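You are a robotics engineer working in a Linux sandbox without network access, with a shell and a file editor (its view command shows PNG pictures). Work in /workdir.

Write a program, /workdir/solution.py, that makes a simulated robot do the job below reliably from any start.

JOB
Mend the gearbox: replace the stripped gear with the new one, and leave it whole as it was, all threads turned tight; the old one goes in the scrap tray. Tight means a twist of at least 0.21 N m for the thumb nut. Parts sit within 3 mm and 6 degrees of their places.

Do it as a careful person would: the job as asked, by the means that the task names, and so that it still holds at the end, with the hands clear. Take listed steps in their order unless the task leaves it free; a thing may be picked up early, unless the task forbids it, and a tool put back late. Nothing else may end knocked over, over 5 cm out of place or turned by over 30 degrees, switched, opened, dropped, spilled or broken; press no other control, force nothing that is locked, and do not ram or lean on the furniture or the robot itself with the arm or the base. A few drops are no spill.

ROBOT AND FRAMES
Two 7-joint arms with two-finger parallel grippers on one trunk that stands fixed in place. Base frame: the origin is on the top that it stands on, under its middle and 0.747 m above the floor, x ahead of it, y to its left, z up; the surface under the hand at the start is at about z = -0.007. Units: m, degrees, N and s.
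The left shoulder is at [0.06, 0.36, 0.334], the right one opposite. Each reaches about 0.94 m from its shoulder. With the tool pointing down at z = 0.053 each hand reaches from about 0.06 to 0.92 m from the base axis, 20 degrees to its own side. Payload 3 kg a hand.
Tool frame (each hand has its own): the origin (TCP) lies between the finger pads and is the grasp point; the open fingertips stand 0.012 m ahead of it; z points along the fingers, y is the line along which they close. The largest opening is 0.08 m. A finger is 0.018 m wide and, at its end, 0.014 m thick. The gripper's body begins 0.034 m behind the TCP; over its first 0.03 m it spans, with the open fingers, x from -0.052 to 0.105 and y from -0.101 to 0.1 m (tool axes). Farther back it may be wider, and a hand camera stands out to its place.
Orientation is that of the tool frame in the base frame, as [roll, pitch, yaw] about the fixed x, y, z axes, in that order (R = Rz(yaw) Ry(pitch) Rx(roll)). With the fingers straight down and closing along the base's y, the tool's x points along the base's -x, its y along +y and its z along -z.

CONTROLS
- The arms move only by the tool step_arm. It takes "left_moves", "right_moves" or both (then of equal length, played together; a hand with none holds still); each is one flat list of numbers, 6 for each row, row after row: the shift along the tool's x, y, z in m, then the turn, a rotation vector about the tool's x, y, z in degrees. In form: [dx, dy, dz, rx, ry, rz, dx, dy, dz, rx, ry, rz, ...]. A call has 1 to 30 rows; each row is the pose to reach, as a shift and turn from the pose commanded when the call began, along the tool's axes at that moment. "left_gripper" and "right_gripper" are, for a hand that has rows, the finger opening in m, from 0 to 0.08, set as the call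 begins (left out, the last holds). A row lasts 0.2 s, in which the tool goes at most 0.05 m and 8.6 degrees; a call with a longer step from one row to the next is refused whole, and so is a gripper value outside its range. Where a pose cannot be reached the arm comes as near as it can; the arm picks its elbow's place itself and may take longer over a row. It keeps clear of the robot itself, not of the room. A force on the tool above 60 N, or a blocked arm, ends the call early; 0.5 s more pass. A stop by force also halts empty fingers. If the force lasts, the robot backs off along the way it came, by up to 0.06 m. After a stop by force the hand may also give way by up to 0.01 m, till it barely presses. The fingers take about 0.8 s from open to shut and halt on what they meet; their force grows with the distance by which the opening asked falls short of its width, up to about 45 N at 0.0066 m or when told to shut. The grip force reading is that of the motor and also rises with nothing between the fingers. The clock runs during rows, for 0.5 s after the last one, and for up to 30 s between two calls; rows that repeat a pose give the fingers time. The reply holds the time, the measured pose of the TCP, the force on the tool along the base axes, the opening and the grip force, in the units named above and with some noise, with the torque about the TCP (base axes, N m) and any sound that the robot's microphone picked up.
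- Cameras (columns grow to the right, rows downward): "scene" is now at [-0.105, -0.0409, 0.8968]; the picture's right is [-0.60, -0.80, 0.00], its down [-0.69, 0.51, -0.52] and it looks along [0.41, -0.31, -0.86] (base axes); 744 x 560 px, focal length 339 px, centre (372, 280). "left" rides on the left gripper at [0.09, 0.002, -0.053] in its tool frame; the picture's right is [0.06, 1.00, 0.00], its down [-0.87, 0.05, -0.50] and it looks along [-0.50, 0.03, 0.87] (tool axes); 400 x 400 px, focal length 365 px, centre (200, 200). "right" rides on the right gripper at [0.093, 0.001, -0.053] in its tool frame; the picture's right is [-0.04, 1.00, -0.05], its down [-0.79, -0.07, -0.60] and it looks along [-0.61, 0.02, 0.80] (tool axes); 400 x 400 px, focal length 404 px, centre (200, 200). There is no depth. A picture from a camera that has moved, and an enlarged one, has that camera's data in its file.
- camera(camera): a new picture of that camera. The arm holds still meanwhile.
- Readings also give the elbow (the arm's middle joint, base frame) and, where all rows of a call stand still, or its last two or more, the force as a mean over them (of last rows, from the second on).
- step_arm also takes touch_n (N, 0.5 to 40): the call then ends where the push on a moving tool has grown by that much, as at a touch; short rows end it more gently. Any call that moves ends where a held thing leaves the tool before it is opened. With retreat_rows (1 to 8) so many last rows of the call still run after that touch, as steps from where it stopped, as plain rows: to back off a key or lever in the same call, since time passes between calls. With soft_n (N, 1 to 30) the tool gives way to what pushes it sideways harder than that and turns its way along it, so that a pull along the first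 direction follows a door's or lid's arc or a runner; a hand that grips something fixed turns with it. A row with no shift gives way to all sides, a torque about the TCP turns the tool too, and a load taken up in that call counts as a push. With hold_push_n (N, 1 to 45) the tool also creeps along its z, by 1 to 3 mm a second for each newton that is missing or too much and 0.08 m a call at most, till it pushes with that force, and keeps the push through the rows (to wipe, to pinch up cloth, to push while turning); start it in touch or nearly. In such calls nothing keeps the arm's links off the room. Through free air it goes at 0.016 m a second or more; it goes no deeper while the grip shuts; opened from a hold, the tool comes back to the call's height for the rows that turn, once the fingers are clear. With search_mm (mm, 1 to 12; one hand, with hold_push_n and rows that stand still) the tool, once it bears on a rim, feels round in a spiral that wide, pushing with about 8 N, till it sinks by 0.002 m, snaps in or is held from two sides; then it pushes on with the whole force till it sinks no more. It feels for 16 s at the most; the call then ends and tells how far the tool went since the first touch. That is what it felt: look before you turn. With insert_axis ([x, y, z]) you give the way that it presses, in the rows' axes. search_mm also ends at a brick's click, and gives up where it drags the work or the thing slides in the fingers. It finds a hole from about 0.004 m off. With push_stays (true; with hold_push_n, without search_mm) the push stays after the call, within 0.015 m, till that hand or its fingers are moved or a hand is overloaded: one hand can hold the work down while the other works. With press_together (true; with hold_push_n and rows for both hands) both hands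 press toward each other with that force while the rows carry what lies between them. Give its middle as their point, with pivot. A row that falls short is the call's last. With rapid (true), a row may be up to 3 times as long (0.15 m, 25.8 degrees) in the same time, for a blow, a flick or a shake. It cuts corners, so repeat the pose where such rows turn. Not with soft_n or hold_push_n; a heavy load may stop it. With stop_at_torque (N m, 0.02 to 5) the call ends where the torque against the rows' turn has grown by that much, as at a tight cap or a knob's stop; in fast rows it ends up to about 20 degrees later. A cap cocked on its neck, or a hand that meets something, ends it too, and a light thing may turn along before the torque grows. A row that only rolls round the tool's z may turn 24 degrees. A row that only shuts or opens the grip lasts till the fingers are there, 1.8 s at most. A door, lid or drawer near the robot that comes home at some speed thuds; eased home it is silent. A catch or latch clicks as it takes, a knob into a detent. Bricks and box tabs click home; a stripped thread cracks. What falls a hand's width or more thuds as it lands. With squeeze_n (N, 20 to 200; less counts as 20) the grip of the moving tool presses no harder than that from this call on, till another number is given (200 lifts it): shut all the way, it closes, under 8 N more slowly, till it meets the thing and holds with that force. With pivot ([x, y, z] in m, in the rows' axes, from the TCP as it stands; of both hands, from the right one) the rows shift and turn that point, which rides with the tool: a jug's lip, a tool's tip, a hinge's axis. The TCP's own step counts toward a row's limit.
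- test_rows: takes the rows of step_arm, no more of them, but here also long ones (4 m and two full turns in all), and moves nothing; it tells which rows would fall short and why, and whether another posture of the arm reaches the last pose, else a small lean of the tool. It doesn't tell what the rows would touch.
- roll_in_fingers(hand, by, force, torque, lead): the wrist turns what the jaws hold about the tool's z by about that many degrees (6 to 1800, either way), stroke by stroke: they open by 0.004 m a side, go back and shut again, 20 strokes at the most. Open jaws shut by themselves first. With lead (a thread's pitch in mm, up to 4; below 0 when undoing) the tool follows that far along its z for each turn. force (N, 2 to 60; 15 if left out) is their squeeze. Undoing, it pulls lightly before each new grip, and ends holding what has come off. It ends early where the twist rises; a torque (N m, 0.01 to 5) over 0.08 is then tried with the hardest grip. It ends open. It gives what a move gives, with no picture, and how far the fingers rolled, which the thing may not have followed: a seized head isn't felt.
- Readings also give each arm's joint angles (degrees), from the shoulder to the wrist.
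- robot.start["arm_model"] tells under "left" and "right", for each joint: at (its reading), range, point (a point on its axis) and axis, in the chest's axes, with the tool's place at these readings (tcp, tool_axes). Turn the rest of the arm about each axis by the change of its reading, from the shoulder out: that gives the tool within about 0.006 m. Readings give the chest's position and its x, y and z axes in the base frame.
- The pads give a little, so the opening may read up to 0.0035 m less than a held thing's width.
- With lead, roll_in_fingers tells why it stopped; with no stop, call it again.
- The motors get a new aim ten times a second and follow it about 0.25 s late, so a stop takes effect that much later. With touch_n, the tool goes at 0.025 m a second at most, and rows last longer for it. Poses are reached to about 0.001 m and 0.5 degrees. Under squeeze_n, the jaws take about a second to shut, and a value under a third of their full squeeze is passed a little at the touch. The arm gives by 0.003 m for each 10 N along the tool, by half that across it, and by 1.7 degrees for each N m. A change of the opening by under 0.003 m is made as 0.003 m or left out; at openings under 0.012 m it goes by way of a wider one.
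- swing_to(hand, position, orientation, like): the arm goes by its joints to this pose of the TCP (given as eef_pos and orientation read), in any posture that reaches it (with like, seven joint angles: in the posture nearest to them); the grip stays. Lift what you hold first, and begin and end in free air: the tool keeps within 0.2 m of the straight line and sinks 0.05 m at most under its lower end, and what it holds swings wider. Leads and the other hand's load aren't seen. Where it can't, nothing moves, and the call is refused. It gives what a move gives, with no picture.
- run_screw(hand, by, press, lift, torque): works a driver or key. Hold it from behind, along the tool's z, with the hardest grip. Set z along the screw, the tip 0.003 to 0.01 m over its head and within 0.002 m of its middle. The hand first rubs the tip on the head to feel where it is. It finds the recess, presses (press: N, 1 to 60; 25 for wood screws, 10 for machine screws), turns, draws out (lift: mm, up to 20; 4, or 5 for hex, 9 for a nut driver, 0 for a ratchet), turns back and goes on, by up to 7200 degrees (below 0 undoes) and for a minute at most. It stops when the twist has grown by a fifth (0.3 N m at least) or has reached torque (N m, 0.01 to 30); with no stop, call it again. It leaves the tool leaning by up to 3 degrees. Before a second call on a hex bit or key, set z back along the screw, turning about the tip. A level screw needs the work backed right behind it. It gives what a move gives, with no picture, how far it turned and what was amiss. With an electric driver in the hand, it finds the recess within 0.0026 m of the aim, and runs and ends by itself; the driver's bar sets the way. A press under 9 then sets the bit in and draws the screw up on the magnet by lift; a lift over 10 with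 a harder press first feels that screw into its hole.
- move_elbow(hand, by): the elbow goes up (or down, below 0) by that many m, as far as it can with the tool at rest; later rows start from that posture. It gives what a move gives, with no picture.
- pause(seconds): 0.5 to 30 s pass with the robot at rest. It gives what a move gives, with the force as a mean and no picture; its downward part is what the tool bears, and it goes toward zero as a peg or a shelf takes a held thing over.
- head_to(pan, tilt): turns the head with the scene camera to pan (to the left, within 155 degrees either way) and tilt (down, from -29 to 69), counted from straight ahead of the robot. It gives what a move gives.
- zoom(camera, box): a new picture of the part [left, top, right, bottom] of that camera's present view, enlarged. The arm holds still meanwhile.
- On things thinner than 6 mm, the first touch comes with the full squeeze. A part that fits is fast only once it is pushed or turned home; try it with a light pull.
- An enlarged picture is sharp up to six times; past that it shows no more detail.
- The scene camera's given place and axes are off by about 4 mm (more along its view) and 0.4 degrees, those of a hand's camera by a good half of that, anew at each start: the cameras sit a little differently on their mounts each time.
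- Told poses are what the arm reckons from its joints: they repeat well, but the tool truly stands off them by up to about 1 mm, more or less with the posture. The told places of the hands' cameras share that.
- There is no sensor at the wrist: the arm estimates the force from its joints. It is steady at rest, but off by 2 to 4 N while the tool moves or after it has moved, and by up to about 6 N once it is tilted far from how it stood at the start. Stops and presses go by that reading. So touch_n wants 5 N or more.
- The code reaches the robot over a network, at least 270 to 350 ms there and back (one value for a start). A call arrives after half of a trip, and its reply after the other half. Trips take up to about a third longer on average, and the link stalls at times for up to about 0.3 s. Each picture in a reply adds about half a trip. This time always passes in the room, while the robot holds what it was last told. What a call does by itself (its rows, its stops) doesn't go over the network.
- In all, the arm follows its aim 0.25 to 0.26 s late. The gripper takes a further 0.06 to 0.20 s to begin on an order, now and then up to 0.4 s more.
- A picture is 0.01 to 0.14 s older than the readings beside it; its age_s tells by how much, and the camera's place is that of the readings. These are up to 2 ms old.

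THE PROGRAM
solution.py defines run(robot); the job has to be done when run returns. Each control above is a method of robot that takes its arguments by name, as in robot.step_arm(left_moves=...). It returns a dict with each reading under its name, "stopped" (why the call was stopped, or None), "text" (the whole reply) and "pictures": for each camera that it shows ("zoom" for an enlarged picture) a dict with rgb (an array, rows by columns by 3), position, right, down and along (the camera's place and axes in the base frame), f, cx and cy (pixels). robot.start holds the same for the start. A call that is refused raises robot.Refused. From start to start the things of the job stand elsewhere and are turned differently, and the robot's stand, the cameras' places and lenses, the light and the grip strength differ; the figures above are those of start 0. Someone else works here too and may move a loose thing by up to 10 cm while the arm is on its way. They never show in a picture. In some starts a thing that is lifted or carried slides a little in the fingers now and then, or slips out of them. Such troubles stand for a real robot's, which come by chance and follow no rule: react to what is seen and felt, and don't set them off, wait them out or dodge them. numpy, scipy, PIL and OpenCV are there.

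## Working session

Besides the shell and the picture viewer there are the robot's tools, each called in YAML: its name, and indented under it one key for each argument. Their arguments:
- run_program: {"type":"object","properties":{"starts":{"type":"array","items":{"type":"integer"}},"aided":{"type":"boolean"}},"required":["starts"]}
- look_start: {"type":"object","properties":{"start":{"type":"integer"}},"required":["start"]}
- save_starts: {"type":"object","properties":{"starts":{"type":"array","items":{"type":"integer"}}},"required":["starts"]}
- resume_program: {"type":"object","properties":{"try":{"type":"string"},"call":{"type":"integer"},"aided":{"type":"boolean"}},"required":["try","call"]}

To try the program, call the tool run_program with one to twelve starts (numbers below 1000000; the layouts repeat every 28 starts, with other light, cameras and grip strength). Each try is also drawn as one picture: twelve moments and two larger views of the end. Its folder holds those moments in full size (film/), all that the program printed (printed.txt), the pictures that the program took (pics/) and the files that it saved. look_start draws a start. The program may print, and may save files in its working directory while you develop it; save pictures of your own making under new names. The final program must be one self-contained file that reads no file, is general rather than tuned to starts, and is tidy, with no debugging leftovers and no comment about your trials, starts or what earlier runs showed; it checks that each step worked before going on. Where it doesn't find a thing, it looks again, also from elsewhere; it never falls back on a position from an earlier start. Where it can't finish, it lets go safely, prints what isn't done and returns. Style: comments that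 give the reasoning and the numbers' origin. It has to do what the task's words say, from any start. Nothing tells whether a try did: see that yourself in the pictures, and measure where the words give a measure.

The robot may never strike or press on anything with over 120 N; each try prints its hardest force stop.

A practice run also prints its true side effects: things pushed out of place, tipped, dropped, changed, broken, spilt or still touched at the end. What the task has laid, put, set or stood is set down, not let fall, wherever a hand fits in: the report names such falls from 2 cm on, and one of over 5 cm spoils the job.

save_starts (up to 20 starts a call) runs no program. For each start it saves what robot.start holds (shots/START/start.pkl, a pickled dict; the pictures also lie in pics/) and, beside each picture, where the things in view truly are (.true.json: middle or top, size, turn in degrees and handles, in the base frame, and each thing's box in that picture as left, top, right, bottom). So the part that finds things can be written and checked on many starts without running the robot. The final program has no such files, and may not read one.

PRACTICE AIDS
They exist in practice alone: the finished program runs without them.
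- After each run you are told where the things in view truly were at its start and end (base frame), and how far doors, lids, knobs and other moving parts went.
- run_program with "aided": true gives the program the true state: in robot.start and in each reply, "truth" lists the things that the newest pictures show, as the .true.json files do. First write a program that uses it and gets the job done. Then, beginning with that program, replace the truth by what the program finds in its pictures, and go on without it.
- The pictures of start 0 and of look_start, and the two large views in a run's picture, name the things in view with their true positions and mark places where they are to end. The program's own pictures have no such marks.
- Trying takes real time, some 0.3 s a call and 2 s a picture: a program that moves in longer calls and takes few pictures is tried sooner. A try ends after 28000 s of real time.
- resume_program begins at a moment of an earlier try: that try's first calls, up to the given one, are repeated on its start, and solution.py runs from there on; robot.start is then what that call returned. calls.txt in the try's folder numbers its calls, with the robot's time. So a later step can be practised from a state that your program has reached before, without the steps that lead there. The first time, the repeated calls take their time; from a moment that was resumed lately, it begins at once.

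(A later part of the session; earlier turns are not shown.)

```bash
cd /workdir && sed -n 1,420p src/job.py
```

```text
# ---------------------------------------------------------------- the job

class Mender(Handler):

    TIGHT = 0.21  # N m, as the job asks
    LEAD = 0.0006  # of the studs' thread, in half a turn
    THREAD_END = NUT_SEAT + 0.009  # where a loose nut's underside rests on the stud's point

    def __init__(self, robot):
        super().__init__(robot)
        self.home = None  # where the gearbox was found
        self.berth = None  # where the hand last had room to work on it

    # ---- getting to know the place

    def scene_view(self, **box):
        reply = self.robot.zoom(camera="scene", **box) if box else self.robot.camera(camera="scene")
        view = View(reply["pictures"]["zoom" if box else "scene"])
        for arm in self.arms:
            cover_arm(view, arm)
        return view

    def survey_views(self, found):
        """Views of the table: the head's first, then the hands' of what the shoulders hide,
        and of the rest of their reach for as long as a thing is missing."""
        wide = self.scene_view()
        self.table.find_top(wide)
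        self.table.find_leaflets(wide)
        self.table.cover_leaflets(wide)
        self.table.note(wide)
        size = np.array(wide.open.shape[::-1])
        half = size * 3 // 16  # enlarged so far, a gear's teeth show
        for y in (-0.53, 0, 0.53):
            middle = np.clip(wide.pixels(np.array([0.33, y, 0])).astype(int), half, size - half)
            yield self.scene_view(box=np.r_[middle - half, middle + half].tolist())
        for radius, azimuths in ((0.33, (-60, -15, 30)), (0.56, (-45, -10, 25, 60)), (0.24, (-85, -40, 10, 70))):
            for self.arm in self.arms:
                for azimuth in azimuths:
                    point = self.arm.place(azimuth * self.arm.inward, radius, self.table.z)
                    beside = radius == 0.33 and self.box.pose and length(point - self.box.pose.p) < 0.4
                    if self.table.top[self.table.index(point)] and (beside or len(found) < 3):
                        view = self.look_at(point, 0.48, tilts=(30,))
                        if view:
                            yield view
                if self.arm.p[2] < 0.55:
                    self.arm.tuck(15 * self.arm.inward)

    def survey(self):
        for arm in sorted(self.arms, key=lambda arm: -arm.p[1] * arm.inward):
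            arm.tuck(15 * arm.inward)
        self.robot.head_to(pan=0, tilt=62)
        self.table, found = Table(), {}
        things = {thing.name: thing for thing in (self.box, self.new_gear, self.tray)}
        for view in self.survey_views(found):
            self.table.cover_leaflets(view)
            self.table.note(view)
            for name, (score, pose) in spot_things(self.table, view).items():
                if score > found.get(name, 0.33 if name == "new gear" else 0.42):
                    found[name], things[name].pose = score, pose
        for name, thing in things.items():
            if name not in found:
                raise Trouble(f"the {name} is nowhere to be seen")
            self.table.bare |= self.table.patch(thing.hull(), 0.025)

    def choose_arm(self):
        """One arm does all; the other stands aside."""
        costs = []
        for self.arm in self.arms:
            goal, cost = self.box.pose, 0.0
            if not self.workable(goal, self.heights(self.box)):
                able = all(self.side_stances(None))
                goal = able and self.work_place()
                if not goal:
                    goal, cost = able and self.work_place(self.new_gear), 0.2
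                cost += length(goal.xy - self.box.pose.xy) if goal else 2.0
            for stance in self.side_stances(None):
                cost += 0.002 * abs(stance[2]) + max(self.arm.radius(stance[0]) - 0.6, 0) * 3 if stance else 3.0
            costs.append(cost)
        self.arm, idle = [self.arms[i] for i in np.argsort(costs)]
        idle.tuck((-20 if idle.radius(self.box.pose.p) < 0.55 else 15) * idle.inward)

    def side_stances(self, box):
        """How the hand would get at the new gear and the tray with the gearbox there."""
        now, self.box.pose = self.box.pose, box
        stances = self.new_gear.fitted or self.grasp(self.new_gear), self.tray_stance(self.TILTS)
        self.box.pose = now
        return stances

    def drawing(self, *shown):
        """The gearbox as it now is. Parts whose turn is unsure only hide edges."""
        shape = Shape().add(HOUSING)
        for part in self.parts:
            if part.fitted:
                shape.add(part.shape, *part.seat, drawn=part in shown)
        return shape

    def redraw_box(self):
        self.box.shape = self.drawing(self.bridge)

    def find_box(self):
        """The gearbox may have swung about a nut that was turned. If both its ends are
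        elsewhere, someone else has moved it, and that isn't mine to undo."""
        before = self.box.pose
        self.find(self.box)
        if min(self.shifts(before, self.box.pose)) > 0.02:
            self.home = self.home.moved(self.home.xy + self.box.pose.xy - before.xy)

    def box_views(self):
        for end, distance, roll, tilt in ((-1, 0.13, -120, 0), (1, 0.13, -90, 0), (0, 0.33, -60, 35), (0, 0.17, -60, 35),
                                          (-1, 0.14, 0, 40), (1, 0.14, 0, 40), (0, 0.28, 0, 40), (1, 0.3, 60, 35),
                                          (-1, 0.13, 90, 0), (1, 0.13, 90, 0), (0, 0.33, 150, 0)):
            point = self.box.pose.on(end * STUD_X, NUT_SEAT).p
            headings = [self.arm.heading_for(point, roll * self.arm.sense + by) for by in (0, 25, -25)]
            yield self.look_at(point, distance, headings, sorted(range(0, 61, 10), key=lambda t: abs(t - tilt)))

    def measure_box(self):
        """Looks at the gearbox from all sides, near and far. An error in the camera's mount
        goes with the hand while the gearbox stays, which tells the two apart."""
        box, arm = self.box, self.arm
        self.find(box)
        views = [view for view in self.box_views() if view]
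        if not views:
            raise Trouble("the hand can't get a look at the gearbox")
        doubt, shape, fits = doubts(0.005, 3, z=0.004, size=0.04), self.drawing(self.bridge, *self.nuts), []
        # The mount may be off by more than the edges lie apart, so the fit starts from several.
        for shift in [np.zeros(3), *np.eye(3), *-np.eye(3), *product((-0.8, 0.8), repeat=3)]:
            pose, mount = box.pose, np.r_[0.005 * np.array(shift), 0, 0, 0]
            for reach in (0.008, 0.003):
                pose = fit(shape, pose, views, doubt, reach, mount)
            fits.append((likeness(shape, pose, views), pose, list(mount)))
        _, pose, arm.mount[:] = max(fits)
        self.redraw_box()
        pose = fit(box.shape, pose, views, doubt, 0.002, arm.mount)
        score, pose = best_fit(box.shape, turned(pose, (0, 180)), views, doubt, 0.002)  # the arrow tells the ends apart
        if score < 1.2 * self.SURE:
            arm.mount[:] = 0
            raise Trouble("the views of the gearbox don't agree")
        box.pose, self.table.z, self.leeway = pose, pose.z, {}
        for thing in (self.tray, self.new_gear):
            thing.pose = thing.pose._replace(z=pose.z)
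        self.new_gear.pose = self.new_gear.pose._replace(size=pose.size)
        for nut in [nut for nut in self.nuts if nut.pose is None]:
            guesses = [guess for z in (0, 0.002) for guess in turned(self.seat(nut).on(0, z), (0, 10, 20))]
            nut.pose = best_fit(NUT, guesses, views, dict(z=0.002, yaw=10), 0.002)[1]
            nut.slack = max(nut.pose.z - self.seat(nut).z, 0)
        for view in views:
            self.table.cover_leaflets(view)
            self.table.note(view)

    # ---- walking the gearbox to where the hand can turn its nuts, and back

    def along_box(self, part, box, heights):
        """The stance that takes the bridge or the gear at its seat, or None."""
        p = self.grip_point(part, box.on(*part.seat), 0)
        askew = (0,) if part is self.bridge else (0, 20, -20, 40, -40)  # the fingers pass the step gear
        for heading in sorted((box.yaw + end + angle for end in (0, 180) for angle in askew),
                              key=lambda heading: abs(self.arm.roll_for(p, heading) - self.arm.mid_roll)):
            if self.allows(heights, OPEN_HAND, p, heading, 0):
                return p, heading, 0
        return None

    def workable(self, box, heights, margin=0.0):
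        for nut in self.nuts:
            p = self.grip_point(nut, box.on(*nut.seat), 0)
            rolls = self.arm.mid_roll + np.linspace(-115, 115, 11)
            if not (0.321 + margin < self.arm.radius(p) < 0.7 - margin and all(
                    self.allows(heights, OPEN_HAND, p, self.arm.heading_for(p, roll), 0) for roll in rolls)):
                return False
        return all(self.along_box(part, box, heights) for part in (self.bridge, self.old_gear))

    def in_reach(self):
        """Whether the hand can work on the gearbox. The margins allow for a nudge of 1 cm."""
        if self.workable(self.box.pose, self.heights(self.box)):
            self.berth = self.box.pose
        return self.berth is not None and self.off_by(self.box.pose, self.berth) < 0.01

    def nut_stance(self, nut, box, heading, tilt, heights):
        """The stance that takes a nut on its stud, or the bare stud; None if there is no room."""
        p = self.grip_point(nut, box.on(*nut.seat), tilt) + nut.fitted * nut.slack * UP
        x, y, z = ((OPEN_HAND @ tool_axes(heading, tilt).T + p - box.p) @ box.R / box.size).T
        on_bridge = np.any((abs(x) < 0.095) & (abs(y) < 0.018) & (z < NUT_SEAT))
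        return (p, heading, tilt) if not on_bridge and self.allows(heights, OPEN_HAND, p, heading, tilt) else None

    def lead(self, box, nut, goal, heights, room):
        """Plans to lead one end of the gearbox, by its nut, straight to where that end is
        at the goal. The other end trails, and the hand turns along, so that the nut isn't
        twisted. Gives the gearbox's last pose and the hand's stances, or None."""
        half = np.sign(nut.seat[0]) * 0.095
        front, back, target = box.on(half, 0).xy, box.on(-half, 0).xy, goal.on(half, 0).xy
        poses = []
        for front in np.linspace(front, target, int(length(target - front) / 0.008) + 2):
            way = (front - back) / length(front - back) * abs(half) * box.size
            back = front - 2 * way
            poses.append(box.moved(front - way, yaw=bearing(way / half)))
        gaps = [room[self.table.index(pose.to_base(FOOTPRINT))].min() for pose in poses + [goal]]
        if min(gaps) < min(0.015, gaps[0] - 0.005, gaps[-1] - 0.005):
            return None
        for tilt, heading in product(self.TILTS, self.headings(front)):
            def stance(pose):
                return self.nut_stance(nut, pose, heading + pose.yaw - poses[-1].yaw, tilt, heights)
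            if all(map(stance, poses[-1:] + poses)):
                return poses[-1], [stance(pose) for pose in poses]
        return None

    def ends_in_turn(self, box, goal):
        """The nuts in the order to try them: pulling is steadier than pushing."""
        def merit(nut):
            way = goal.on(*nut.seat).xy - box.on(*nut.seat).xy
            return length(way) + 0.5 * np.sign(nut.seat[0]) * way @ unit(box.yaw)
        return sorted(self.nuts, key=merit, reverse=True)

    def next_lead(self, box, goal, heights, room):
        """The first of at most two leads that bring the gearbox to the goal, or None."""
        nuts = self.ends_in_turn(box, goal)
        for nut, other in (nuts, nuts[::-1]):
            plan = self.lead(box, nut, goal, heights, room)
            if plan and (self.off_by(plan[0], goal) < 0.008 or self.lead(plan[0], other, goal, heights, room)):
                return nut, plan[1]
        return None

    def shifts(self, box, goal):
        return [length(box.on(*nut.seat).xy - goal.on(*nut.seat).xy) for nut in self.nuts]

    def off_by(self, box, goal):
        return max(self.shifts(box, goal))

    def floor_plan(self, *ignored):
        """The heights without the gearbox, and each cell's distance from the nearest thing."""
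        heights = self.heights(self.box, *ignored)
        free = self.table.top & (heights <= self.table.z)
        return heights, (ndimage.distance_transform_edt(free) - ndimage.distance_transform_edt(~free)) * self.table.CELL

    def work_place(self, *ignored):
        """The nearest pose of the gearbox that can be worked on, reached and left again."""
        box = self.box.pose
        heights, room = self.floor_plan(*ignored)
        wider = ndimage.maximum_filter(heights, 5)  # a walk ends up to 1 cm off
        goals = [(length(spot - box.xy) + 0.001 * abs(angle), box.moved(spot, yaw=box.yaw + angle))
                 for spot in grid(box.xy, 0.36, 0.015)
                 if 0.32 < self.arm.radius(spot) < 0.68 and room[self.table.index(spot)] > 0.055
                 for angle in range(-80, 81, 10)]
        goals = (goal for _, goal in sorted(goals) if room[self.table.index(goal.to_base(FOOTPRINT))].min() > 0.02
                 and self.workable(goal, wider, 0.012))
        for goal in islice(goals, 150):
            if self.next_lead(box, goal, heights, room) and self.next_lead(goal, self.home or box, heights, room):
                gear, tray = self.side_stances(goal)
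                if tray and (gear or ignored):
                    return goal
        return None

    def walk(self, goal, there):
        """The gearbox weighs nearly what a hand may carry, so it is walked like a cupboard:
        one end at a time, just clear of the table."""
        arm = self.arm
        for _ in range(6):
            plan = not there() and self.next_lead(self.box.pose, goal, *self.floor_plan())
            if not plan:
                return
            nut, stances = plan
            p, heading, tilt = stances[0]
            self.go(p + 0.035 * UP, heading, tilt, grip=0.05)
            self.reach_down(p)
            if nut.fitted:
                self.close_on(nut)
            else:
                arm.jaws(0)
            nut.tight = False  # the gearbox's drag may turn it back
            lift = 0.006 * UP  # of which the arm's give takes 4 mm
            arm.line(p + lift, step=0.002)
            arm.play([(q + lift, tool_axes(heading, tilt)) for q, heading, tilt in stances])
            arm.line(at(arm.aim_p, p[2]), step=0.002)
            arm.jaws(0.05)
            yaw = self.box.pose.yaw + wrap(arm.stance()[1] - heading)
            self.box.pose = self.box.pose.moved(arm.p[:2], yaw=yaw).on(-nut.seat[0], 0)
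            self.rise(0.04)
            self.find(self.box)

    def make_room(self):
        self.berth = None
        self.choose_arm()
        self.measure_box()
        self.home = self.home or self.box.pose
        self.bring_in_reach()

    def bring_in_reach(self):
        if self.in_reach():
            return
        if self.held:
            raise Trouble("the gearbox is no longer where the hand can work on it")
        self.look_round(self.box)
        goal = self.work_place()
        if not goal:
            goal = not self.new_gear.fitted and self.work_place(self.new_gear)
            if not goal:
                raise Trouble("there is no place where the hand can turn the nuts")
            self.pick(self.new_gear)
            self.park(self.table.patch(np.r_[self.box.hull(), self.box.hull(goal)], 0.03))
        self.walk(goal, self.in_reach)
        self.measure_box()
        if not self.in_reach():
            raise Trouble("the hand has no room to turn the nuts")

    def put_back(self):
        self.find_box()
        self.home = self.home._replace(z=self.box.pose.z, size=self.box.pose.size)
        self.walk(self.home, lambda: self.off_by(self.box.pose, self.home) < 0.003)
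        if self.off_by(self.box.pose, self.home) > 0.02:
            raise Trouble("the gearbox can't be led back")

    # ---- nuts

    def over_nut(self, nut, roll):
        """Brings the open jaws round a nut on its stud."""
        self.find_box()
        self.bring_in_reach()
        nut.pose = self.seat(nut).on(0, nut.slack)
        p = self.grip_point(nut, nut.pose, 0)
        self.go(p + 0.03 * UP, self.arm.heading_for(p, roll), 0, grip=self.grip_width(nut) + 0.012)
        self.reach_down(p)

    def roll_to(self, roll):
        """The turn, in whole eighths, that brings the hand nearest to this roll."""
        p, heading, _ = self.arm.stance()
        return 45 * round((roll - self.arm.roll_for(p, heading)) / 45)

    def wind_back(self, nut, roll, z):
        """Opens the jaws and turns them round the nut, ready for the next stroke."""
        self.arm.spin(self.roll_to(self.arm.mid_roll + roll), grip=self.grip_width(nut) + 0.01, z=z)
        self.arm.ease()

    def find_flats(self, nut):
        """To the pads the nut's rim has eight flats, 2 mm narrower than its corners and good
        for twice the twist. Three widths, 15 degrees apart, tell where they are."""
        arm, wide = self.arm, self.grip_width(nut) + 0.01
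        widths = []
        for angle in (-15, 15, 15):
            arm.spin(angle, grip=wide)
            self.close_on(nut)
            widths.append(arm.opening)
        corner = bearing(widths @ unit(np.array([-120, 0, 120]))) / 8
        arm.spin(wrap(corner + 22.5, 45) - 15, grip=wide)

    def comes_up(self):
        """A light pull: the arm gives by 3 mm at 10 N, so a nut on its thread stays behind."""
        arm = self.arm
        start = arm.p[2]
        arm.line(at(arm.aim_p, start + 0.003), step=0.002)
        return arm.p[2] > start + 0.0018

    def unscrew(self, nut):
        arm = self.arm
        self.over_nut(nut, arm.mid_roll - 90)
        self.find_flats(nut)
        seated = self.grip_point(nut, self.seat(nut), 0)[2]
        end = (self.THREAD_END - NUT_SEAT) * nut.pose.size
        # The gearbox stands loose: it is pressed down, by 3 mm of the arm's give, while the nut is broken free.
        arm.spin(45, step=6, grip=0, z=seated + nut.slack - 0.003)
        for _ in range(24):
            nut.slack = min(nut.slack + self.LEAD, end)
            arm.spin(self.roll_to(arm.mid_roll + 90), grip=0, z=seated + nut.slack)
            if abs(arm.opening - self.grip_width(nut)) > 0.005:
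                raise Trouble("the jaws lost the thumb nut")
            if nut.slack > 0.4 * end and self.comes_up():
                nut.pose = nut.pose.moved(arm.p + (self.seat(nut).z - seated) * UP)
                return
            self.wind_back(nut, -90, seated + nut.slack)
        raise Trouble("the thumb nut does not come off")

    def start_nut(self, nut):
        """Sets a nut on its stud and turns it till the thread has it; only then may the jaws open."""
        arm = self.arm
        self.bring_in_reach()
        self.pick_upright(nut)
        p = self.seat(nut).p
        self.offer(nut, STUD_TOP, arm.heading_for(p, arm.mid_roll + 110))
        for attempt in range(4):
            arm.line(at(arm.aim_p, arm.p[2] - self.height_over(self.THREAD_END) - 0.005), step=0.002, touch_n=6)
            if attempt or self.height_over(self.THREAD_END) > 0.0015:
                self.feel_for_hole()
            arm.spin(-220, step=12, z=arm.p[2] - 0.002)
            self.check_grip()
            slack = self.height_over(NUT_SEAT)
            if not self.comes_up():
                nut.fitted, nut.slack, self.held = True, slack, None
                arm.jaws(self.grip_width(nut) + 0.012)
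                self.rise(0.03)
                return self.redraw_box()
            arm.spin(220)
        raise Trouble("the thumb nut does not catch its thread")

    def twist(self, nut, angle, press=0.0035):
        """Turns a nut on by a few degrees and tells the twist that it took. The hand aims low
        by `press`, to hold the gearbox down. The torque reading drifts, so it counts against
        the reading after letting go."""
        arm = self.arm
        p, R = arm.aim_p, arm.aim_R
        arm.play([(p, R)] + [(p - press * UP, turn("z", -angle * share) @ R) for share in (0, 0.5, 1)], grip=0)
        strained = arm.reading("ft_torque")[2]
        # Fingers that have slid down the nut would feel the bridge instead.
        held = abs(arm.opening - self.grip_width(nut)) < 0.005 and arm.p[2] > p[2] - 0.003
        arm.jaws(self.grip_width(nut) + 0.01)
        twist = strained - arm.reading("ft_torque")[2]
        arm.line(p)
        return twist if held else 0.0

    def leave_nut(self, nut):
        """Rises from a nut and notes how its flats stand to the gearbox, which may have turned along."""
        heading = self.arm.stance()[1]
        self.rise(0.04)
        self.find_box()
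        nut.flats = heading - self.box.pose.yaw

    def run_down(self, nut):
        """Turns a nut down its thread till it bears on the bridge."""
        arm = self.arm
        self.over_nut(nut, arm.mid_roll + 90)
        seated = self.grip_point(nut, self.seat(nut), 0)[2]
        while nut.slack > 0.003:
```

```bash
cd /workdir && sed -n 420,730p src/job.py
```

```text
        while nut.slack > 0.003:
            nut.slack -= self.LEAD
            stopped = arm.spin(-180, grip=0, z=seated + nut.slack, stop_at_torque=0.45)
            self.wind_back(nut, 90, seated + nut.slack)
            if stopped:
                break
        self.find_flats(nut)
        # The rest goes slowly, pressing the gearbox down so that it doesn't turn along.
        for stroke in range(20):
            nut.slack = max(nut.slack - self.LEAD, 0)
            z = seated + nut.slack
            stopped = arm.spin(self.roll_to(arm.mid_roll - 80), step=6, grip=0, z=z - 0.0035, stop_at_torque=0.3)
            # The drift alone may stop a stroke, and pads that slip may pass a tight nut over.
            doubtful = stopped or stroke > 8
            if doubtful:
                arm.spin(0, grip=self.grip_width(nut) + 0.01, z=z)
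                if all(self.twist(nut, 3) > 0.13 for _ in range(2)):  # a running nut takes 0.04 N m
                    nut.slack = 0.0
                    return self.leave_nut(nut)
            self.wind_back(nut, 90, z)
            if doubtful:
                self.find_flats(nut)
        raise Trouble("the thumb nut does not come down")

    def put_nut_on(self, nut):
        if not nut.fitted:
            self.start_nut(nut)
        self.run_down(nut)
        if not self.sits(nut):
            raise Trouble("the thumb nut is not down on the bridge")

    def tighten(self, nut):
        """Turns a nut that bears on, by degrees, till the twist proves it tight. So little a
        turn can also be made with a tilted hand, wherever the gearbox stands."""
        if nut.flats is None:
            self.run_down(nut)
        box, heights = self.box.pose, self.heights(self.box)
        headings = sorted(box.yaw + nut.flats + np.arange(0, 360, 45),
                          key=lambda heading: abs(self.arm.roll_for(self.seat(nut).p, heading)))
        for tilt, heading in product(self.TILTS, headings):
            stances = [self.nut_stance(nut, box, heading - angle, tilt, heights) for angle in (0, 10, 20)]
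            if all(stances):
                break
        else:
            raise Trouble("the hand has no room to tighten the thumb nut")
        p = stances[0][0]
        self.go(p + 0.035 * UP, heading, tilt, grip=self.grip_width(nut) + 0.012)
        self.reach_down(p)
        # A reading scatters by 0.1 N m, so what the readings show above the mark has to add up to four times that.
        twists, excess = [], 0.0
        while excess < 0.4 and len(twists) < 8:
            twists.append(self.twist(nut, 2.5, press=0.0035 + 0.0005 * len(twists)))
            excess = max(excess + twists[-1] - self.TIGHT, 0.0)
        self.leave_nut(nut)
        nut.tight = excess >= 0.4 or np.mean(twists[-4:]) > self.TIGHT + 0.05
        if not nut.tight:
            nut.flats = None
            raise Trouble("the thumb nut does not get tight")

    def tighten_nuts(self):
        for nut in self.nuts:
            if not nut.tight:
                self.tighten(nut)

    def finish(self):
        """Leading the gearbox may loosen a nut, and tightening a nut may turn the gearbox."""
        self.put_back()
        self.tighten_nuts()
        if self.off_by(self.box.pose, self.home) > 0.03:
            raise Trouble("the gearbox has turned along with a nut")

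    # ---- parts off and on

    def lift_off(self, part):
        """Takes a part off the gearbox, straight up over the studs."""
        arm = self.arm
        if part in self.nuts:
            self.unscrew(part)
        else:
            self.find_box()
            self.bring_in_reach()
            part.pose = self.seat(part)
            stance = self.along_box(part, self.box.pose, self.heights(self.box))
            if stance is None:
                raise Trouble(f"there is no room to take the {part.name}")
            p, heading, tilt = stance
            self.go(p + 0.03 * UP, heading, tilt, grip=self.grip_width(part) + 0.012)
            self.reach_down(p)
            self.close_on(part)
        self.take_hold(part)
        clear = arm.aim_p + (0.006 - self.height_over(STUD_TOP)) * UP
        for _ in range(4):
            if not arm.line(clear, step=0.004, touch_n=10) or arm.opening < self.held_width - 0.006:
                part.fitted = False
                self.redraw_box()
                return self.check_grip()
            self.wiggle(2)
        raise Trouble(f"the {part.name} is stuck")

    def lay_aside(self, part):
        if part.fitted:
            self.lift_off(part)
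        elif self.held is not part:
            self.pick(part)
        self.park()

    def tray_stance(self, tilts):
        """The stance that stands a gear in the tray: in the middle, or up to 12 mm from it."""
        heights, points = self.heights(self.old_gear), hand_points(0.034)
        floor = self.tray.pose.on(0, TRAY_FLOOR)._replace(size=self.new_gear.pose.size)
        heights[self.table.patch(self.tray.pose.to_base(level(oblong(0.043, 0.043), 0)))] = floor.z
        for tilt, shift, heading in product(tilts, [np.zeros(2), *circle(0.012, 0, 8)], self.headings(floor.p)):
            stance = self.grip_point(self.old_gear, floor.moved(floor.xy + shift), tilt), heading, tilt
            if self.allows(heights, points, *stance):
                return stance
        return None

    def scrap(self, gear):
        if gear.fitted:
            self.lift_off(gear)
        for _ in range(5):
            self.find(self.tray)
            stance = self.held and self.tray_stance([self.level_tilt()])
            if stance:
                p, heading, tilt = stance
                floor = at(p, self.tray.pose.on(0, TRAY_FLOOR).z)
                self.follow_slide(self.picture(of_load=True))
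                if self.set_down(*self.stance_for(floor, heading, tilt)):
                    gear.pose = gear.pose._replace(z=floor[2])
                    self.find(self.tray)
                    self.find(gear)
                    inside = self.tray.pose.R.T @ (gear.pose.p - self.tray.pose.p)
                    if abs(inside).max() < 0.028 and gear.pose.lean < 15:
                        return
                continue
            # A tray close to the shoulder takes a tilted hand, and so a new grip on the gear.
            if self.held:
                self.park()
            stance = self.tray_stance(self.TILTS)
            if stance is None:
                raise Trouble("the hand can't get at the tray")
            self.pick(gear, [tilt for tilt in self.TILTS if self.tray_stance([tilt - 2]) and self.tray_stance([tilt + 2])]
                      or [stance[2]])
        raise Trouble("the stripped gear does not get into the tray")

    def height_over(self, z):
        """How far the held part's underside is above this height of the gearbox's drawing."""
        return self.held_pose(self.hold).z - self.box.pose.on(0, z).z

    def offer(self, part, entry, heading):
        """Holds a part just above what it goes on, lined up by a last look at both."""
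        def stance(z):
            tilt, turn_by = self.level_tilt(), 0.0
            if part not in self.nuts:
                yaw = bearing(tool_axes(heading, tilt) @ self.hold.R[:, 0])
                turn_by = wrap(self.box.pose.yaw - yaw, part.period)
            return self.stance_for(self.box.pose.on(part.seat[0], z).p, heading + turn_by, tilt)

        for _ in range(3):
            self.go(*stance(STUD_TOP + 0.025))
            view = self.picture(of_load=True)
            self.follow_slide(view)
            view.cover(part.hull(self.held_pose(self.hold)))
            seen = fit(self.box.shape, self.box.pose, [view], doubts(0.002, 1))
            if likeness(self.box.shape, seen, [view]) > 0.7 * self.SURE and self.off_by(seen, self.box.pose) < 0.002:
                break
            self.find_box()
            self.bring_in_reach()
        if abs(self.level_tilt()) > 12:
            raise Trouble(f"the {part.name} has tipped in the fingers")
        self.go(*stance(entry + 0.004))

    def feel_for_hole(self):
        self.arm.play([(self.arm.aim_p, self.arm.aim_R)] * 2, hold_push_n=8, search_mm=3)

    def wiggle(self, angle, sink=0.0):
        p, R = self.arm.aim_p - sink * UP, self.arm.aim_R
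        self.arm.play([(p, R @ turn("z", angle * share / 3)) for share in (1, 2, 3, 2, 1, 0, -1, -2, -3, -2, -1, 0)])

    def put_on(self, part):
        """Slides the new gear or the bridge down to its seat."""
        arm, seat = self.arm, part.seat[1]
        if part.fitted:
            self.lift_off(part)
        self.bring_in_reach()
        self.pick_upright(part)
        stance = self.along_box(part, self.box.pose, self.heights(self.box))
        if stance is None:
            raise Trouble(f"there is no room to fit the {part.name}")
        self.offer(part, STUD_TOP if part is self.bridge else SHAFT_TOP, stance[1])
        for attempt in range(7):
            arm.line(at(arm.aim_p, arm.p[2] - self.height_over(seat) - 0.004), step=0.002, touch_n=6 + attempt)
            self.check_grip()
            gap = self.height_over(seat)
            if gap < 0.003:  # whatever it may catch on is 7 mm or more above the seat
                break
            if part is self.new_gear and gap < 0.014:
                self.wiggle(TOOTH * 0.6, sink=0.002)  # tooth on tooth
            elif attempt % 2:
                self.wiggle(1.5, sink=0.002)
            else:
                self.feel_for_hole()
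        else:
            raise Trouble(f"the {part.name} does not go down to its seat")
        self.let_go()
        part.fitted = True
        self.redraw_box()
        if not self.sits(part):
            raise Trouble(f"the {part.name} is not seen on its seat")

    def height_on_seat(self, part):
        """How far above its seat a part is seen from two sides; None if it isn't there."""
        self.find_box()
        seat = self.seat(part)
        point = seat.on(0, part.height).p
        views = [self.look_at(point, 0.12 + part.radius, tilts=tilts) for tilts in ((0, 15, 30), (40, 30, 50))]
        yaws = (0,) if part is self.bridge else np.arange(3) * part.period / 3
        guesses = [guess for z in (0, 0.004, 0.008, 0.012) for guess in turned(seat.on(0, z), yaws)]
        score, pose = best_fit(part.shape, guesses, [view for view in views if view] or [self.picture()],
                               doubts(0.002, 5, z=0.003), 0.003)
        return pose.z - seat.z if score > self.SURE and length(pose.xy - seat.xy) < 0.003 else None

    def sits(self, part):
        height = self.height_on_seat(part)
        return height is not None and height < 0.0025

    def take_stock(self, part):
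        """A part may have fallen back on its stud or shaft, or off it."""
        seat = self.seat(part)
        if part is not self.held and (part.fitted or length(part.pose.xy - seat.xy) < 0.03):
            height = self.height_on_seat(part)
            part.fitted, part.slack = height is not None, max(height or 0.0, 0.0)
            part.pose = seat._replace(z=self.table.z)
            self.redraw_box()

    # ---- the whole

    def get_clear(self):
        """After any trouble: the hand lets go, or lays down what it carries, and rises."""
        arm = self.arm
        if self.held and not self.held.fitted:
            if self.table.patch(self.box.hull())[self.table.index(arm.p)]:
                arm.line(arm.aim_p + max(0.01 - self.height_over(STUD_TOP), 0) * UP, step=0.004, touch_n=15)
            for _ in range(3):
                with suppress(Trouble):
                    self.check_grip()
                    if self.held:
                        self.park()
            if self.held:  # as a last resort, on whatever is below
                arm.line(at(arm.aim_p, self.table.z), step=0.0014, touch_n=6)
                self.let_go()
        elif arm.p[2] < 0.3:
            self.held = None
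            arm.jaws(max(arm.opening + 0.01, 0.03))
            self.rise(0.04)

    def attempt(self, name, step, *part):
        """Does a step; after a failure, makes sure of how things are and tries again."""
        troubles = (Trouble, self.robot.Refused)
        for failures in range(6):
            try:
                if failures and self.home:
                    if failures == 3:
                        self.measure_box()
                    self.find_box()
                    if part:
                        self.take_stock(*part)
                    with suppress(Trouble):
                        self.look_round(self.box, *part)
                step(*part)
                return True
            except troubles as trouble:
                print(f"Trouble in {name}: {trouble}")
                with suppress(*troubles):
                    self.get_clear()
        return False

    def mend(self):
        first, second = self.nuts
        steps = [("finding the things", self.survey),
                 ("making room to work", self.make_room),
                 ("taking the first nut off", self.lay_aside, first),
                 ("taking the second nut off", self.lay_aside, second),
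                 ("taking the bridge off", self.lay_aside, self.bridge),
                 ("putting the stripped gear in the tray", self.scrap, self.old_gear),
                 ("fitting the new gear", self.put_on, self.new_gear),
                 ("fitting the bridge", self.put_on, self.bridge),
                 ("putting the first nut on", self.put_nut_on, first),
                 ("putting the second nut on", self.put_nut_on, second),
                 ("tightening the nuts", self.tighten_nuts),
                 ("leaving the gearbox in its place, with its nuts tight", self.finish)]
        while steps and self.attempt(*steps[0]):
            del steps[0]
        if steps and self.home:
            self.attempt("putting the gearbox back", self.put_back)
        with suppress(self.robot.Refused):
            self.arm.tuck(15 * self.arm.inward)
        print("Not done: " + "; ".join(step[0] for step in steps) if steps else "The gearbox is mended.")


def run(robot):
    Mender(robot).mend()
```

```bash
cd /workdir && cat src/hand.py
```

```text
# ---------------------------------------------------------------- finding and handling things

def hand_points(opening):
    """Points on the hand, in the tool frame: fingers, body, camera and the wrist above."""
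    fingers = [[x, side * (opening / 2 + y), z] for side in (-1, 1) for x in (-0.009, 0.009)
               for y, z in ((0, 0.012), (0.014, 0.012), (0.018, -0.008), (0.028, -0.025))]
    body = [[x, y, -0.034] for x in np.linspace(-0.052, 0.035, 7) for y in np.linspace(-0.101, 0.101, 15)]
    camera = [[x, y, z] for x, z in ((0.05, -0.034), (0.07, -0.034), (0.09, -0.034), (0.105, -0.034), (0.125, -0.07))
              for y in (-0.025, 0, 0.025)]
    return np.r_[fingers, body, camera, level(oblong(0.04, 0.101), -0.09), level(circle(0.08), -0.13)]


OPEN_HAND = hand_points(0.05)
FOOTPRINT = Shape(0.01).mark(oblong(0.095, 0.047), 0).edges[:, 0]


class Thing:
    """A thing of the job: its drawing, its outline and height, and the turn after which
    it looks the same."""

    def __init__(self, name, shape, outline, height, period):
        self.name, self.shape, self.height, self.period = name, shape, height, period
        self.corners = np.r_[level(outline, 0), level(outline, height)]
        self.radius = length(outline).max()
        self.pose = None

    def hull(self, pose=None):
        return (pose or self.pose).to_base(self.corners)


class Part(Thing):
    """A part of the gearbox, with its seat (x, z) there. The jaws take it where it is
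    `width` across, with the fingertips `foot` above its underside."""

    def __init__(self, *looks, seat, width, foot, fitted=True):
        super().__init__(*looks)
        self.seat, self.width, self.foot, self.fitted = seat, width, foot, fitted
        self.slack = 0.0  # how far a nut is up its thread
        self.flats = None  # how the flats of a nut that bears stand to the gearbox
        self.tight = False


Hold = namedtuple("Hold", "p R")  # a held part's place and axes in the tool frame


class Handler:
    """Knows where things are, and moves one hand among them."""

    TILTS = (0, 10, -10, 15, 20, -20, 25, 30, 35, 40, 45, 50, 55, 60)
    CARRY = 0.032  # over the table: clear of a part or tray that someone has moved
    SURE = 0.36  # a drawing's likeness on its thing is 0.45 or more, on anything else about 0.2

    def __init__(self, robot):
        self.robot = robot
        readings = dict(robot.start)
        self.arms = [Arm(robot, side, readings) for side in ("right", "left")]
        self.table = Table()
        self.box = Thing("gearbox", WHOLE, oblong(0.095, 0.045), HOUSING_TOP, 360)
        self.tray = Thing("tray", TRAY, oblong(0.055, 0.055), TRAY_RIM, 90)
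        self.nuts = [Part("thumb nut", NUT, circle(0.015, 0, 12), 0.016, 30,
                          seat=(x, NUT_SEAT), width=0.029, foot=0.0045) for x in (-STUD_X, STUD_X)]
        self.bridge = Part("bridge", BRIDGE, oblong(0.09, 0.013), 0.012, 360,
                           seat=(0, BRIDGE_SEAT), width=0.026, foot=0.002)
        self.old_gear, self.new_gear = [
            Part(name, GEAR, circle(0.0275, 0, 12), 0.022, TOOTH, seat=(SHAFT_X, GEAR_SEAT), width=0.02,
                 foot=0.011, fitted=fitted) for name, fitted in (("stripped gear", True), ("new gear", False))]
        self.parts = [*self.nuts, self.bridge, self.old_gear, self.new_gear]
        self.held = self.held_width = self.hold = self.hold_seen = None
        self.unreached = []
        self.leeway = dict(z=0.005)  # in what a picture tells, until the camera's mount is measured

    # ---- room to move

    def loose_things(self):
        things = [self.box, self.tray] + [part for part in self.parts if not part.fitted and part is not self.held]
        return [thing for thing in things if thing.pose]

    def heights(self, *ignored):
        """A map of the height that the hand has to stay above."""
        heights = self.table.heights(self.arms)
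        for arm in self.arms:
            if arm is not self.arm:
                heights[length(self.table.cells - arm.shoulder[:2]) < 0.16] = 0.4  # its shoulder
        for thing in self.loose_things():
            if thing not in ignored:
                hulls = [thing.hull()]
                if thing is self.box:
                    hulls += [thing.pose.to_base(level(oblong(0.091, 0.015), 0.098)),
                              thing.pose.to_base(level(oblong(0.05, 0.027), 0.055))]
                for hull in hulls:
                    under = self.table.patch(hull, 0.001)
                    heights[under] = np.maximum(heights[under], hull[:, 2].max())
        return heights

    def moving_points(self, opening=None):
        points = hand_points(opening or self.arm.opening)
        if self.held:
            load = self.held.pose.size * np.r_[self.held.corners, self.held.shape.edges[::4, 0]]
            points = np.r_[points, load @ self.hold.R.T + self.hold.p]
        return points

    def overlap(self, heights, points, p, R):
        """By how much the hand would have to rise to be clear."""
        points = np.r_[points @ R.T + p, self.arm.wrist(p, R) + 0.075 * BALL]
        return np.max(heights[self.table.index(points)] - points[:, 2])

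    def allows(self, heights, points, p, heading, tilt, gap=0.0):
        R = tool_axes(heading, tilt)
        return (self.arm.reaches(p, R) and self.overlap(heights, points, p, R) <= -gap
                and not any(length(p - q) < 0.05 and np.trace(R.T @ Q) > 2.95 for q, Q in self.unreached))

    def headings(self, p):
        return [self.arm.heading_for(p, roll) for roll in sorted(range(-180, 180, 15), key=abs)]

    def go(self, p, heading, tilt, grip=None):
        """Takes the hand to a stance, 2 cm over whatever is in the way. A load is thus
        carried low, and gently."""
        arm, heights = self.arm, self.heights()
        points = self.moving_points(max(grip or 0, arm.opening))
        start = arm.stance()
        poses = arm.arc(start, (p, heading, tilt))
        if length((p - start[0])[:2]) > 0.01 or abs(wrap(heading - start[1])) + abs(tilt - start[2]) > 10:
            needed = [q[2] + self.overlap(heights, points, q, R) + 0.02 for q, R in poses]
            floors = [min(start[0][2], p[2]) if self.held else q[2] for q, _ in poses]
            levels = np.maximum(ndimage.maximum_filter1d(needed, 3), floors)
            poses = [(at(q, z), R) for (q, R), z in zip(poses, levels)] + poses[-1:]
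        try:
            arm.follow(poses, grip, 0.026 if self.held else 0.045)
        except Trouble:
            self.check_grip()
            self.unreached.append(poses[-1])
            arm.ease()
            raise
        self.check_grip()
        arm.ease()
        self.check_grip()

    def rise(self, by):
        self.arm.line(self.arm.aim_p + by * UP, step=0.015)
        self.arm.resync()

    # ---- looking

    def picture(self, of_load=False):
        arm = self.arm
        reply = self.robot.camera(camera=arm.side)
        arm.readings.update(reply)
        view = View(reply["pictures"][arm.side], arm.R, arm.mount)
        cover_fingers(view, arm)
        if self.held and not of_load:
            view.cover(self.held.hull(self.held_pose(self.hold)))
        return view

    def viewpoint(self, point, distance, heading, tilt):
        return point - tool_axes(heading, tilt) @ (self.arm.eye + distance * self.arm.gaze), heading, tilt

    def look_at(self, point, distance, headings=None, tilts=(0, 20, 35, 50)):
        """A picture of the point from the first stance that the arm can take, or None."""
        heights, points = self.heights(), self.moving_points(0.08)
        stances = (self.viewpoint(point, scale * distance, heading, tilt)
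                   for scale, tilt, heading in product((1, 1.3), tilts, headings or self.headings(point)))
        for stance in islice((stance for stance in stances if self.allows(heights, points, *stance, gap=0.015)), 3):
            with suppress(OutOfReach):
                self.go(*stance, grip=None if self.held else 0.08)
                return self.picture()
        return None

    def ways_to_lie(self, thing):
        """Poses that a thing may be in after a fall or a move, the likeliest first."""
        flat = thing.pose._replace(z=self.table.z, pitch=0.0, roll=0.0)
        yaws = {NUT: (0, 15), GEAR: np.arange(4) * TOOTH / 4, TRAY: range(0, 90, 3)}.get(thing.shape, range(-90, 90, 3))
        yield turned(flat, yaws)
        if thing in self.parts:
            for z in (flat.z, flat.z + HOUSING_TOP * self.box.pose.size):
                if z > flat.z:
                    yield turned(flat._replace(z=z), yaws)
                yield turned(flat._replace(z=z + thing.height * flat.size, roll=180), yaws)
                if thing is not self.bridge:
                    yield turned(flat._replace(z=z + 0.96 * thing.radius * flat.size, roll=90), range(0, 360, 12))

    def seek(self, thing, view, centre, reach):
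        """The likeliest pose of a thing in this view, with its likeness."""
        self.table.cover_leaflets(view)
        step = max(1.8 / view.zoom(centre), thing.radius / 25)
        spots = grid(centre, reach, step)
        spots = spots[self.table.top[self.table.index(spots)]]
        for other in self.parts:
            if other is not thing and other is not self.held and other.shape is thing.shape:
                view.cover(other.hull(self.seat(other) if other.fitted else other.pose))
        if thing.shape is GEAR and (kinds := self.table.colours(view)):
            white = share(kinds["pale"], view, spots, 0.018, self.table.z + 0.009) > 0.4
            spots = spots[white == (thing is self.new_gear)]  # the stripped one is brown
        x, y, _ = abs((level(spots, 0) - self.box.pose.p) @ self.box.pose.R).T
        on_box = (x < 0.095) & (y < 0.045) & (thing is not self.box)
        best = (0.0, thing.pose)
        for poses in self.ways_to_lie(thing):
            high = poses[0].z > self.table.z + 0.03
            free = on_box & (y > 0.02) if high else ~on_box  # on the housing, there is room only beside the works
            guesses = [pose for _, pose in search(thing.shape, poses, spots[free], step, view, 4)]
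            doubt = doubts(0.004, 8, **(dict(z=0.005, pitch=12, roll=12) if high else self.leeway))
            score, pose = best_fit(thing.shape, guesses, [view], doubt, max(step, 0.002))
            if score > best[0] + 0.03:
                best = score, pose
        return best

    def refine(self, thing, view):
        """Puts a thing's pose right if the view shows it close to where it is thought to be."""
        pose, step = thing.pose, max(0.001, thing.radius / 30)
        yaws = {NUT: (0, 10, 20), GEAR: np.arange(4) * TOOTH / 4}.get(thing.shape, (-6, -3, 0, 3, 6))
        guesses = [pose] + [guess for _, guess in search(
            thing.shape, turned(pose, yaws), grid(pose.xy, 0.015, step), step, view, 2)]
        score, pose = best_fit(thing.shape, guesses, [view], doubts(0.004, 8, **self.leeway), max(step, 0.002))
        if score > self.SURE:
            thing.pose = pose
        return score > self.SURE

    def find(self, thing):
        """Looks closely where a thing was; failing that, ever farther around."""
        near = 0.13 + 1.1 * thing.radius
        last = thing.pose
        centre = at(last.xy, self.table.z)
        view = self.look_at(last.on(0, thing.height).p, near)
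        if view and self.refine(thing, view):
            return
        around = [centre + at(distance * unit(angle), 0) for distance, count in ((0, 1), (0.13, 5), (0.3, 9))
                  for angle in np.arange(count) * 360 / count]
        for point in [point for point in around if point[0] > 0.1 and self.table.top[self.table.index(point)]]:
            view = self.look_at(point, 0.3, tilts=(25, 35, 50, 0))
            score, pose = self.seek(thing, view, point, 0.22) if view else (0, None)
            if score > 0.8 * self.SURE:
                thing.pose = pose
                if self.confirm(thing, view, near):
                    return
                thing.pose = last
        raise Trouble(f"the {thing.name} is nowhere to be seen")

    def confirm(self, thing, first, distance):
        """Checks a find from a second place; two views also tell its height and lean."""
        second = self.look_at(thing.pose.on(0, thing.height).p, distance)
        if second is None:
            return False
        if thing not in self.parts:
            return self.refine(thing, second)
        guesses = [twin for pose in (thing.pose, self.seek(thing, second, thing.pose.p, 0.03)[1])
                   for twin in turned(pose, (0, 180) if thing is self.bridge else (0,))]
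        score, pose = best_fit(thing.shape, guesses, [first, second], doubts(0.004, 8, z=0.004, pitch=8, roll=8), 0.003)
        if pose.lean < 6:
            z = self.table.z if pose.z < self.table.z + 0.0025 else pose.z
            pose = fit(thing.shape, pose._replace(z=z, pitch=0.0, roll=0.0), [second], doubts(0.002, 5), 0.002)
        thing.pose = pose
        return score > self.SURE

    def look_round(self, *left_out):
        """Finds the loose things anew: a falling part, or someone else, may have moved them."""
        for thing in self.loose_things():
            if thing not in left_out:
                self.find(thing)

    # ---- holding

    def seat(self, part):
        return self.box.pose.on(*part.seat)

    def grip_point(self, part, pose, tilt):
        """The TCP's place, such that the fingertips' lowest corner is at the part's `foot`."""
        tips = np.abs(unit(tilt)) @ [0.012, 0.009]
        if pose.lean < 45:
            return pose.on(0, part.foot).p + tips * UP
        middle = pose.on(0, 0.008 if part.shape is NUT else 0.0045).p
        return at(middle, max(middle[2] - 0.006, self.table.z + 0.002) + tips)

    def grip_width(self, part):
        by_rim = part.shape is GEAR and part.pose.lean >= 45
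        return part.pose.size * (2 * part.radius if by_rim else part.width)

    def grasp(self, part, tilts=TILTS):
        """The least tilted stance that takes a loose part with room for the hand, or None."""
        pose = part.pose
        heights, points = self.heights(part), hand_points(self.grip_width(part) + 0.012)
        headings = self.headings(pose.p)
        if part is self.bridge:
            headings = sorted((pose.yaw, pose.yaw + 180), key=lambda heading: abs(wrap(heading - headings[0])))
        elif pose.lean > 160:
            tilts = sorted(tilts)  # to have most of a quarter turn left for setting it right
        elif pose.lean > 12:
            headings = [bearing(pose.R[:, 2]), bearing(-pose.R[:, 2])]
        for tilt, heading in product(tilts, headings):
            stance = self.grip_point(part, pose, tilt), heading, tilt
            if self.allows(heights, points, *stance):
                return stance
        return None

    def reach_down(self, p):
        """The last few centimetres, stopping if the fingers land on something."""
        if self.arm.line(p, step=0.0035, touch_n=9):
            high = self.arm.p[2] - p[2]
            self.rise(0.002)
            if high > 0.003:
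                raise Trouble("the fingers met something on the way down")

    def close_on(self, part):
        self.arm.jaws(0)
        if abs(self.arm.opening - self.grip_width(part)) > 0.005:
            raise Trouble(f"the jaws did not close on the {part.name}")

    def hold_of(self, pose):
        return Hold(self.arm.R.T @ (pose.p - self.arm.p), self.arm.R.T @ pose.R)

    def held_pose(self, hold):
        return self.held.pose.moved(self.arm.p + self.arm.R @ hold.p).with_axes(self.arm.R @ hold.R)

    def take_hold(self, part):
        """Notes how a part sits in the shut jaws, which have centred it between them."""
        p, R = self.hold_of(part.pose)
        self.held, self.hold, self.held_width = part, Hold(p * [1, 0, 1], R), self.arm.opening
        pose = self.held_pose(self.hold)
        guesses = turned(pose, (0,) if part is self.bridge else np.arange(3) * part.period / 3)
        self.hold_seen = self.hold_of(best_fit(
            part.shape, guesses, [self.picture(of_load=True)], doubts(0.001, 4, z=0.001), 0.002)[1])

    def follow_slide(self, view):
        """Sees whether the part has slid in the fingers. Only the change from the last look
        counts, so that the errors of so flat a view drop out. A slide straight down is the
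        likeliest change; any other has to fit clearly better."""
        shape, before = self.held.shape, self.hold_seen
        pose = self.held_pose(before)
        sunk = [pose.moved(pose.p - drop * UP) for drop in np.arange(-0.002, 0.011, 0.002)]
        tipped = [self.held_pose(Hold(turn("y", pitch) @ before.p + [x, 0, z], turn("y", pitch) @ before.R))
                  for x, z in [(0, 0), *circle(0.004, 0, 4)] for pitch in (0, -10, 10)]
        best = likeness(shape, pose, [view])
        for guesses, doubt, margin in ((sunk, dict(z=0.003), 0.02),
                                       (tipped, doubts(0.003, 5, z=0.003, pitch=6, roll=6), 0.12)):
            score, seen = best_fit(shape, guesses, [view], doubt, 0.002)
            if score > max(best + margin, 0.8 * self.SURE):
                best, pose = score, seen
        now = self.hold_seen = self.hold_of(pose)
        self.hold = Hold(self.hold.p + now.p - before.p, now.R @ before.R.T @ self.hold.R)

    def check_grip(self):
        if self.held and (self.arm.opening < self.held_width - 0.006
                          or "left the tool" in (self.arm.readings["stopped"] or "")):
            part, self.held = self.held, None
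            part.pose = part.pose.moved(at(self.arm.p, self.table.z), pitch=0.0, roll=0.0)
            raise Trouble(f"the {part.name} slipped out of the fingers")

    def level_tilt(self):
        """The hand's tilt at which the held part is level."""
        tilt = bearing([-self.hold.R[2, 2], self.hold.R[0, 2]])
        return 0.0 if abs(tilt) < 1.5 else wrap(tilt - 60) + 60

    def stance_for(self, p, heading, tilt):
        """The stance that has the held part at p."""
        return p - tool_axes(heading, tilt) @ self.hold.p, heading, tilt

    def pick(self, part, tilts=TILTS):
        """Takes up a loose part, with a last look from just above it."""
        for _ in range(3):
            self.find(part)
            stance = self.grasp(part, tilts) or self.grasp(part)
            if stance is None:
                raise Trouble(f"there is no room to take the {part.name}")
            p, heading, tilt = stance
            self.go(p + 0.045 * UP, heading, tilt, grip=self.grip_width(part) + 0.012)
            if self.refine(part, self.picture()):
                p = self.grip_point(part, part.pose, tilt)
                self.arm.line(p + 0.025 * UP, step=0.01)
                self.reach_down(p)
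                self.close_on(part)
                self.take_hold(part)
                self.rise(self.CARRY)
                return self.check_grip()
        raise Trouble(f"the {part.name} does not stay where it is seen")

    def set_down(self, p, heading, tilt, drop=0.0):
        """Lowers the held part till it bears, and lets go. False if it bore too early."""
        self.go(p + self.CARRY * UP, heading, tilt)
        # The arm is heavy: only at a crawl does it land softly.
        heights = np.r_[np.arange(self.CARRY - 0.003, 0.008, -0.003), np.arange(0.008, 0 if drop else -0.006, -0.0014)]
        self.arm.play([(p + height * UP, self.arm.aim_R) for height in heights], touch_n=6)
        self.check_grip()
        if self.arm.p[2] > p[2] + 0.01:
            self.rise(0.02)
            self.check_grip()
            return False
        self.let_go()
        return True

    def let_go(self):
        part, pose = self.held, self.held_pose(self.hold)
        self.arm.jaws(self.held_width + 0.012)
        part.pose, self.held = pose._replace(z=self.table.z, pitch=0.0, roll=0.0), None
        self.rise(0.04)

    def park(self, taken=False):
        """Sets the held part on the nearest bare spot where an upright hand can take it again."""
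        part, arm, table = self.held, self.arm, self.table
        self.follow_slide(self.picture(of_load=True))
        tilt = np.clip(self.level_tilt(), -25, 68)
        for _ in range(3):
            heights, points = self.heights(), hand_points(self.held_width + 0.03)
            room = ndimage.distance_transform_edt(table.top & ~(taken | (heights > table.z))) * table.CELL
            spots = table.cells[::3, ::3][room[::3, ::3] > 0.04]
            cost = length(spots - arm.p[:2]) + 5 * np.maximum(0.085 - room[table.index(spots)], 0)
            for spot in spots[np.argsort(cost)]:
                stance = 0.33 < arm.radius(spot) < 0.68 and self.parking_stance(spot, tilt, heights, points, room)
                if stance:
                    break
            else:
                break
            if self.set_down(*stance):
                return
            table.bare &= length(table.cells - spot) > part.radius
        raise Trouble(f"there is no room to lay the {part.name} down")

    def parking_stance(self, spot, tilt, heights, points, room):
        load = self.moving_points()[len(points):]
        for heading in sorted(self.headings(spot), key=lambda heading: abs(wrap(heading - self.arm.stance()[1]))):
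            R = tool_axes(heading, tilt)
            p = at(spot, self.table.z - (load @ R[2]).min())
            # Steeply tilted, the hand's back is down before the part is.
            drop = max(self.table.z + 0.001 - p[2] - (points @ R[2]).min(), 0) if abs(tilt) > 20 else 0.0
            if (room[self.table.index(load @ R.T + p)].min() > 0.025
                    and abs(self.arm.roll_for(p, heading) - self.arm.mid_roll) < 110
                    and self.allows(heights, points, p + (drop + 0.003) * UP, heading, tilt)
                    and self.allows(heights, points, at(p, self.table.z + 0.014), heading, 0)):
                return p + drop * UP, heading, tilt, drop
        return None

    def pick_upright(self, part):
        """Ends with the part level in an upright hand. One that had to be taken askew, or
        lies on its edge or its back, goes by way of a free spot."""
        for _ in range(6):
            if self.held is not part:
                self.pick(part)
            if abs(self.level_tilt()) < 8 and part.pose.lean < 6:
                return
            self.park()
        raise Trouble(f"the {part.name} can't be set upright")
```

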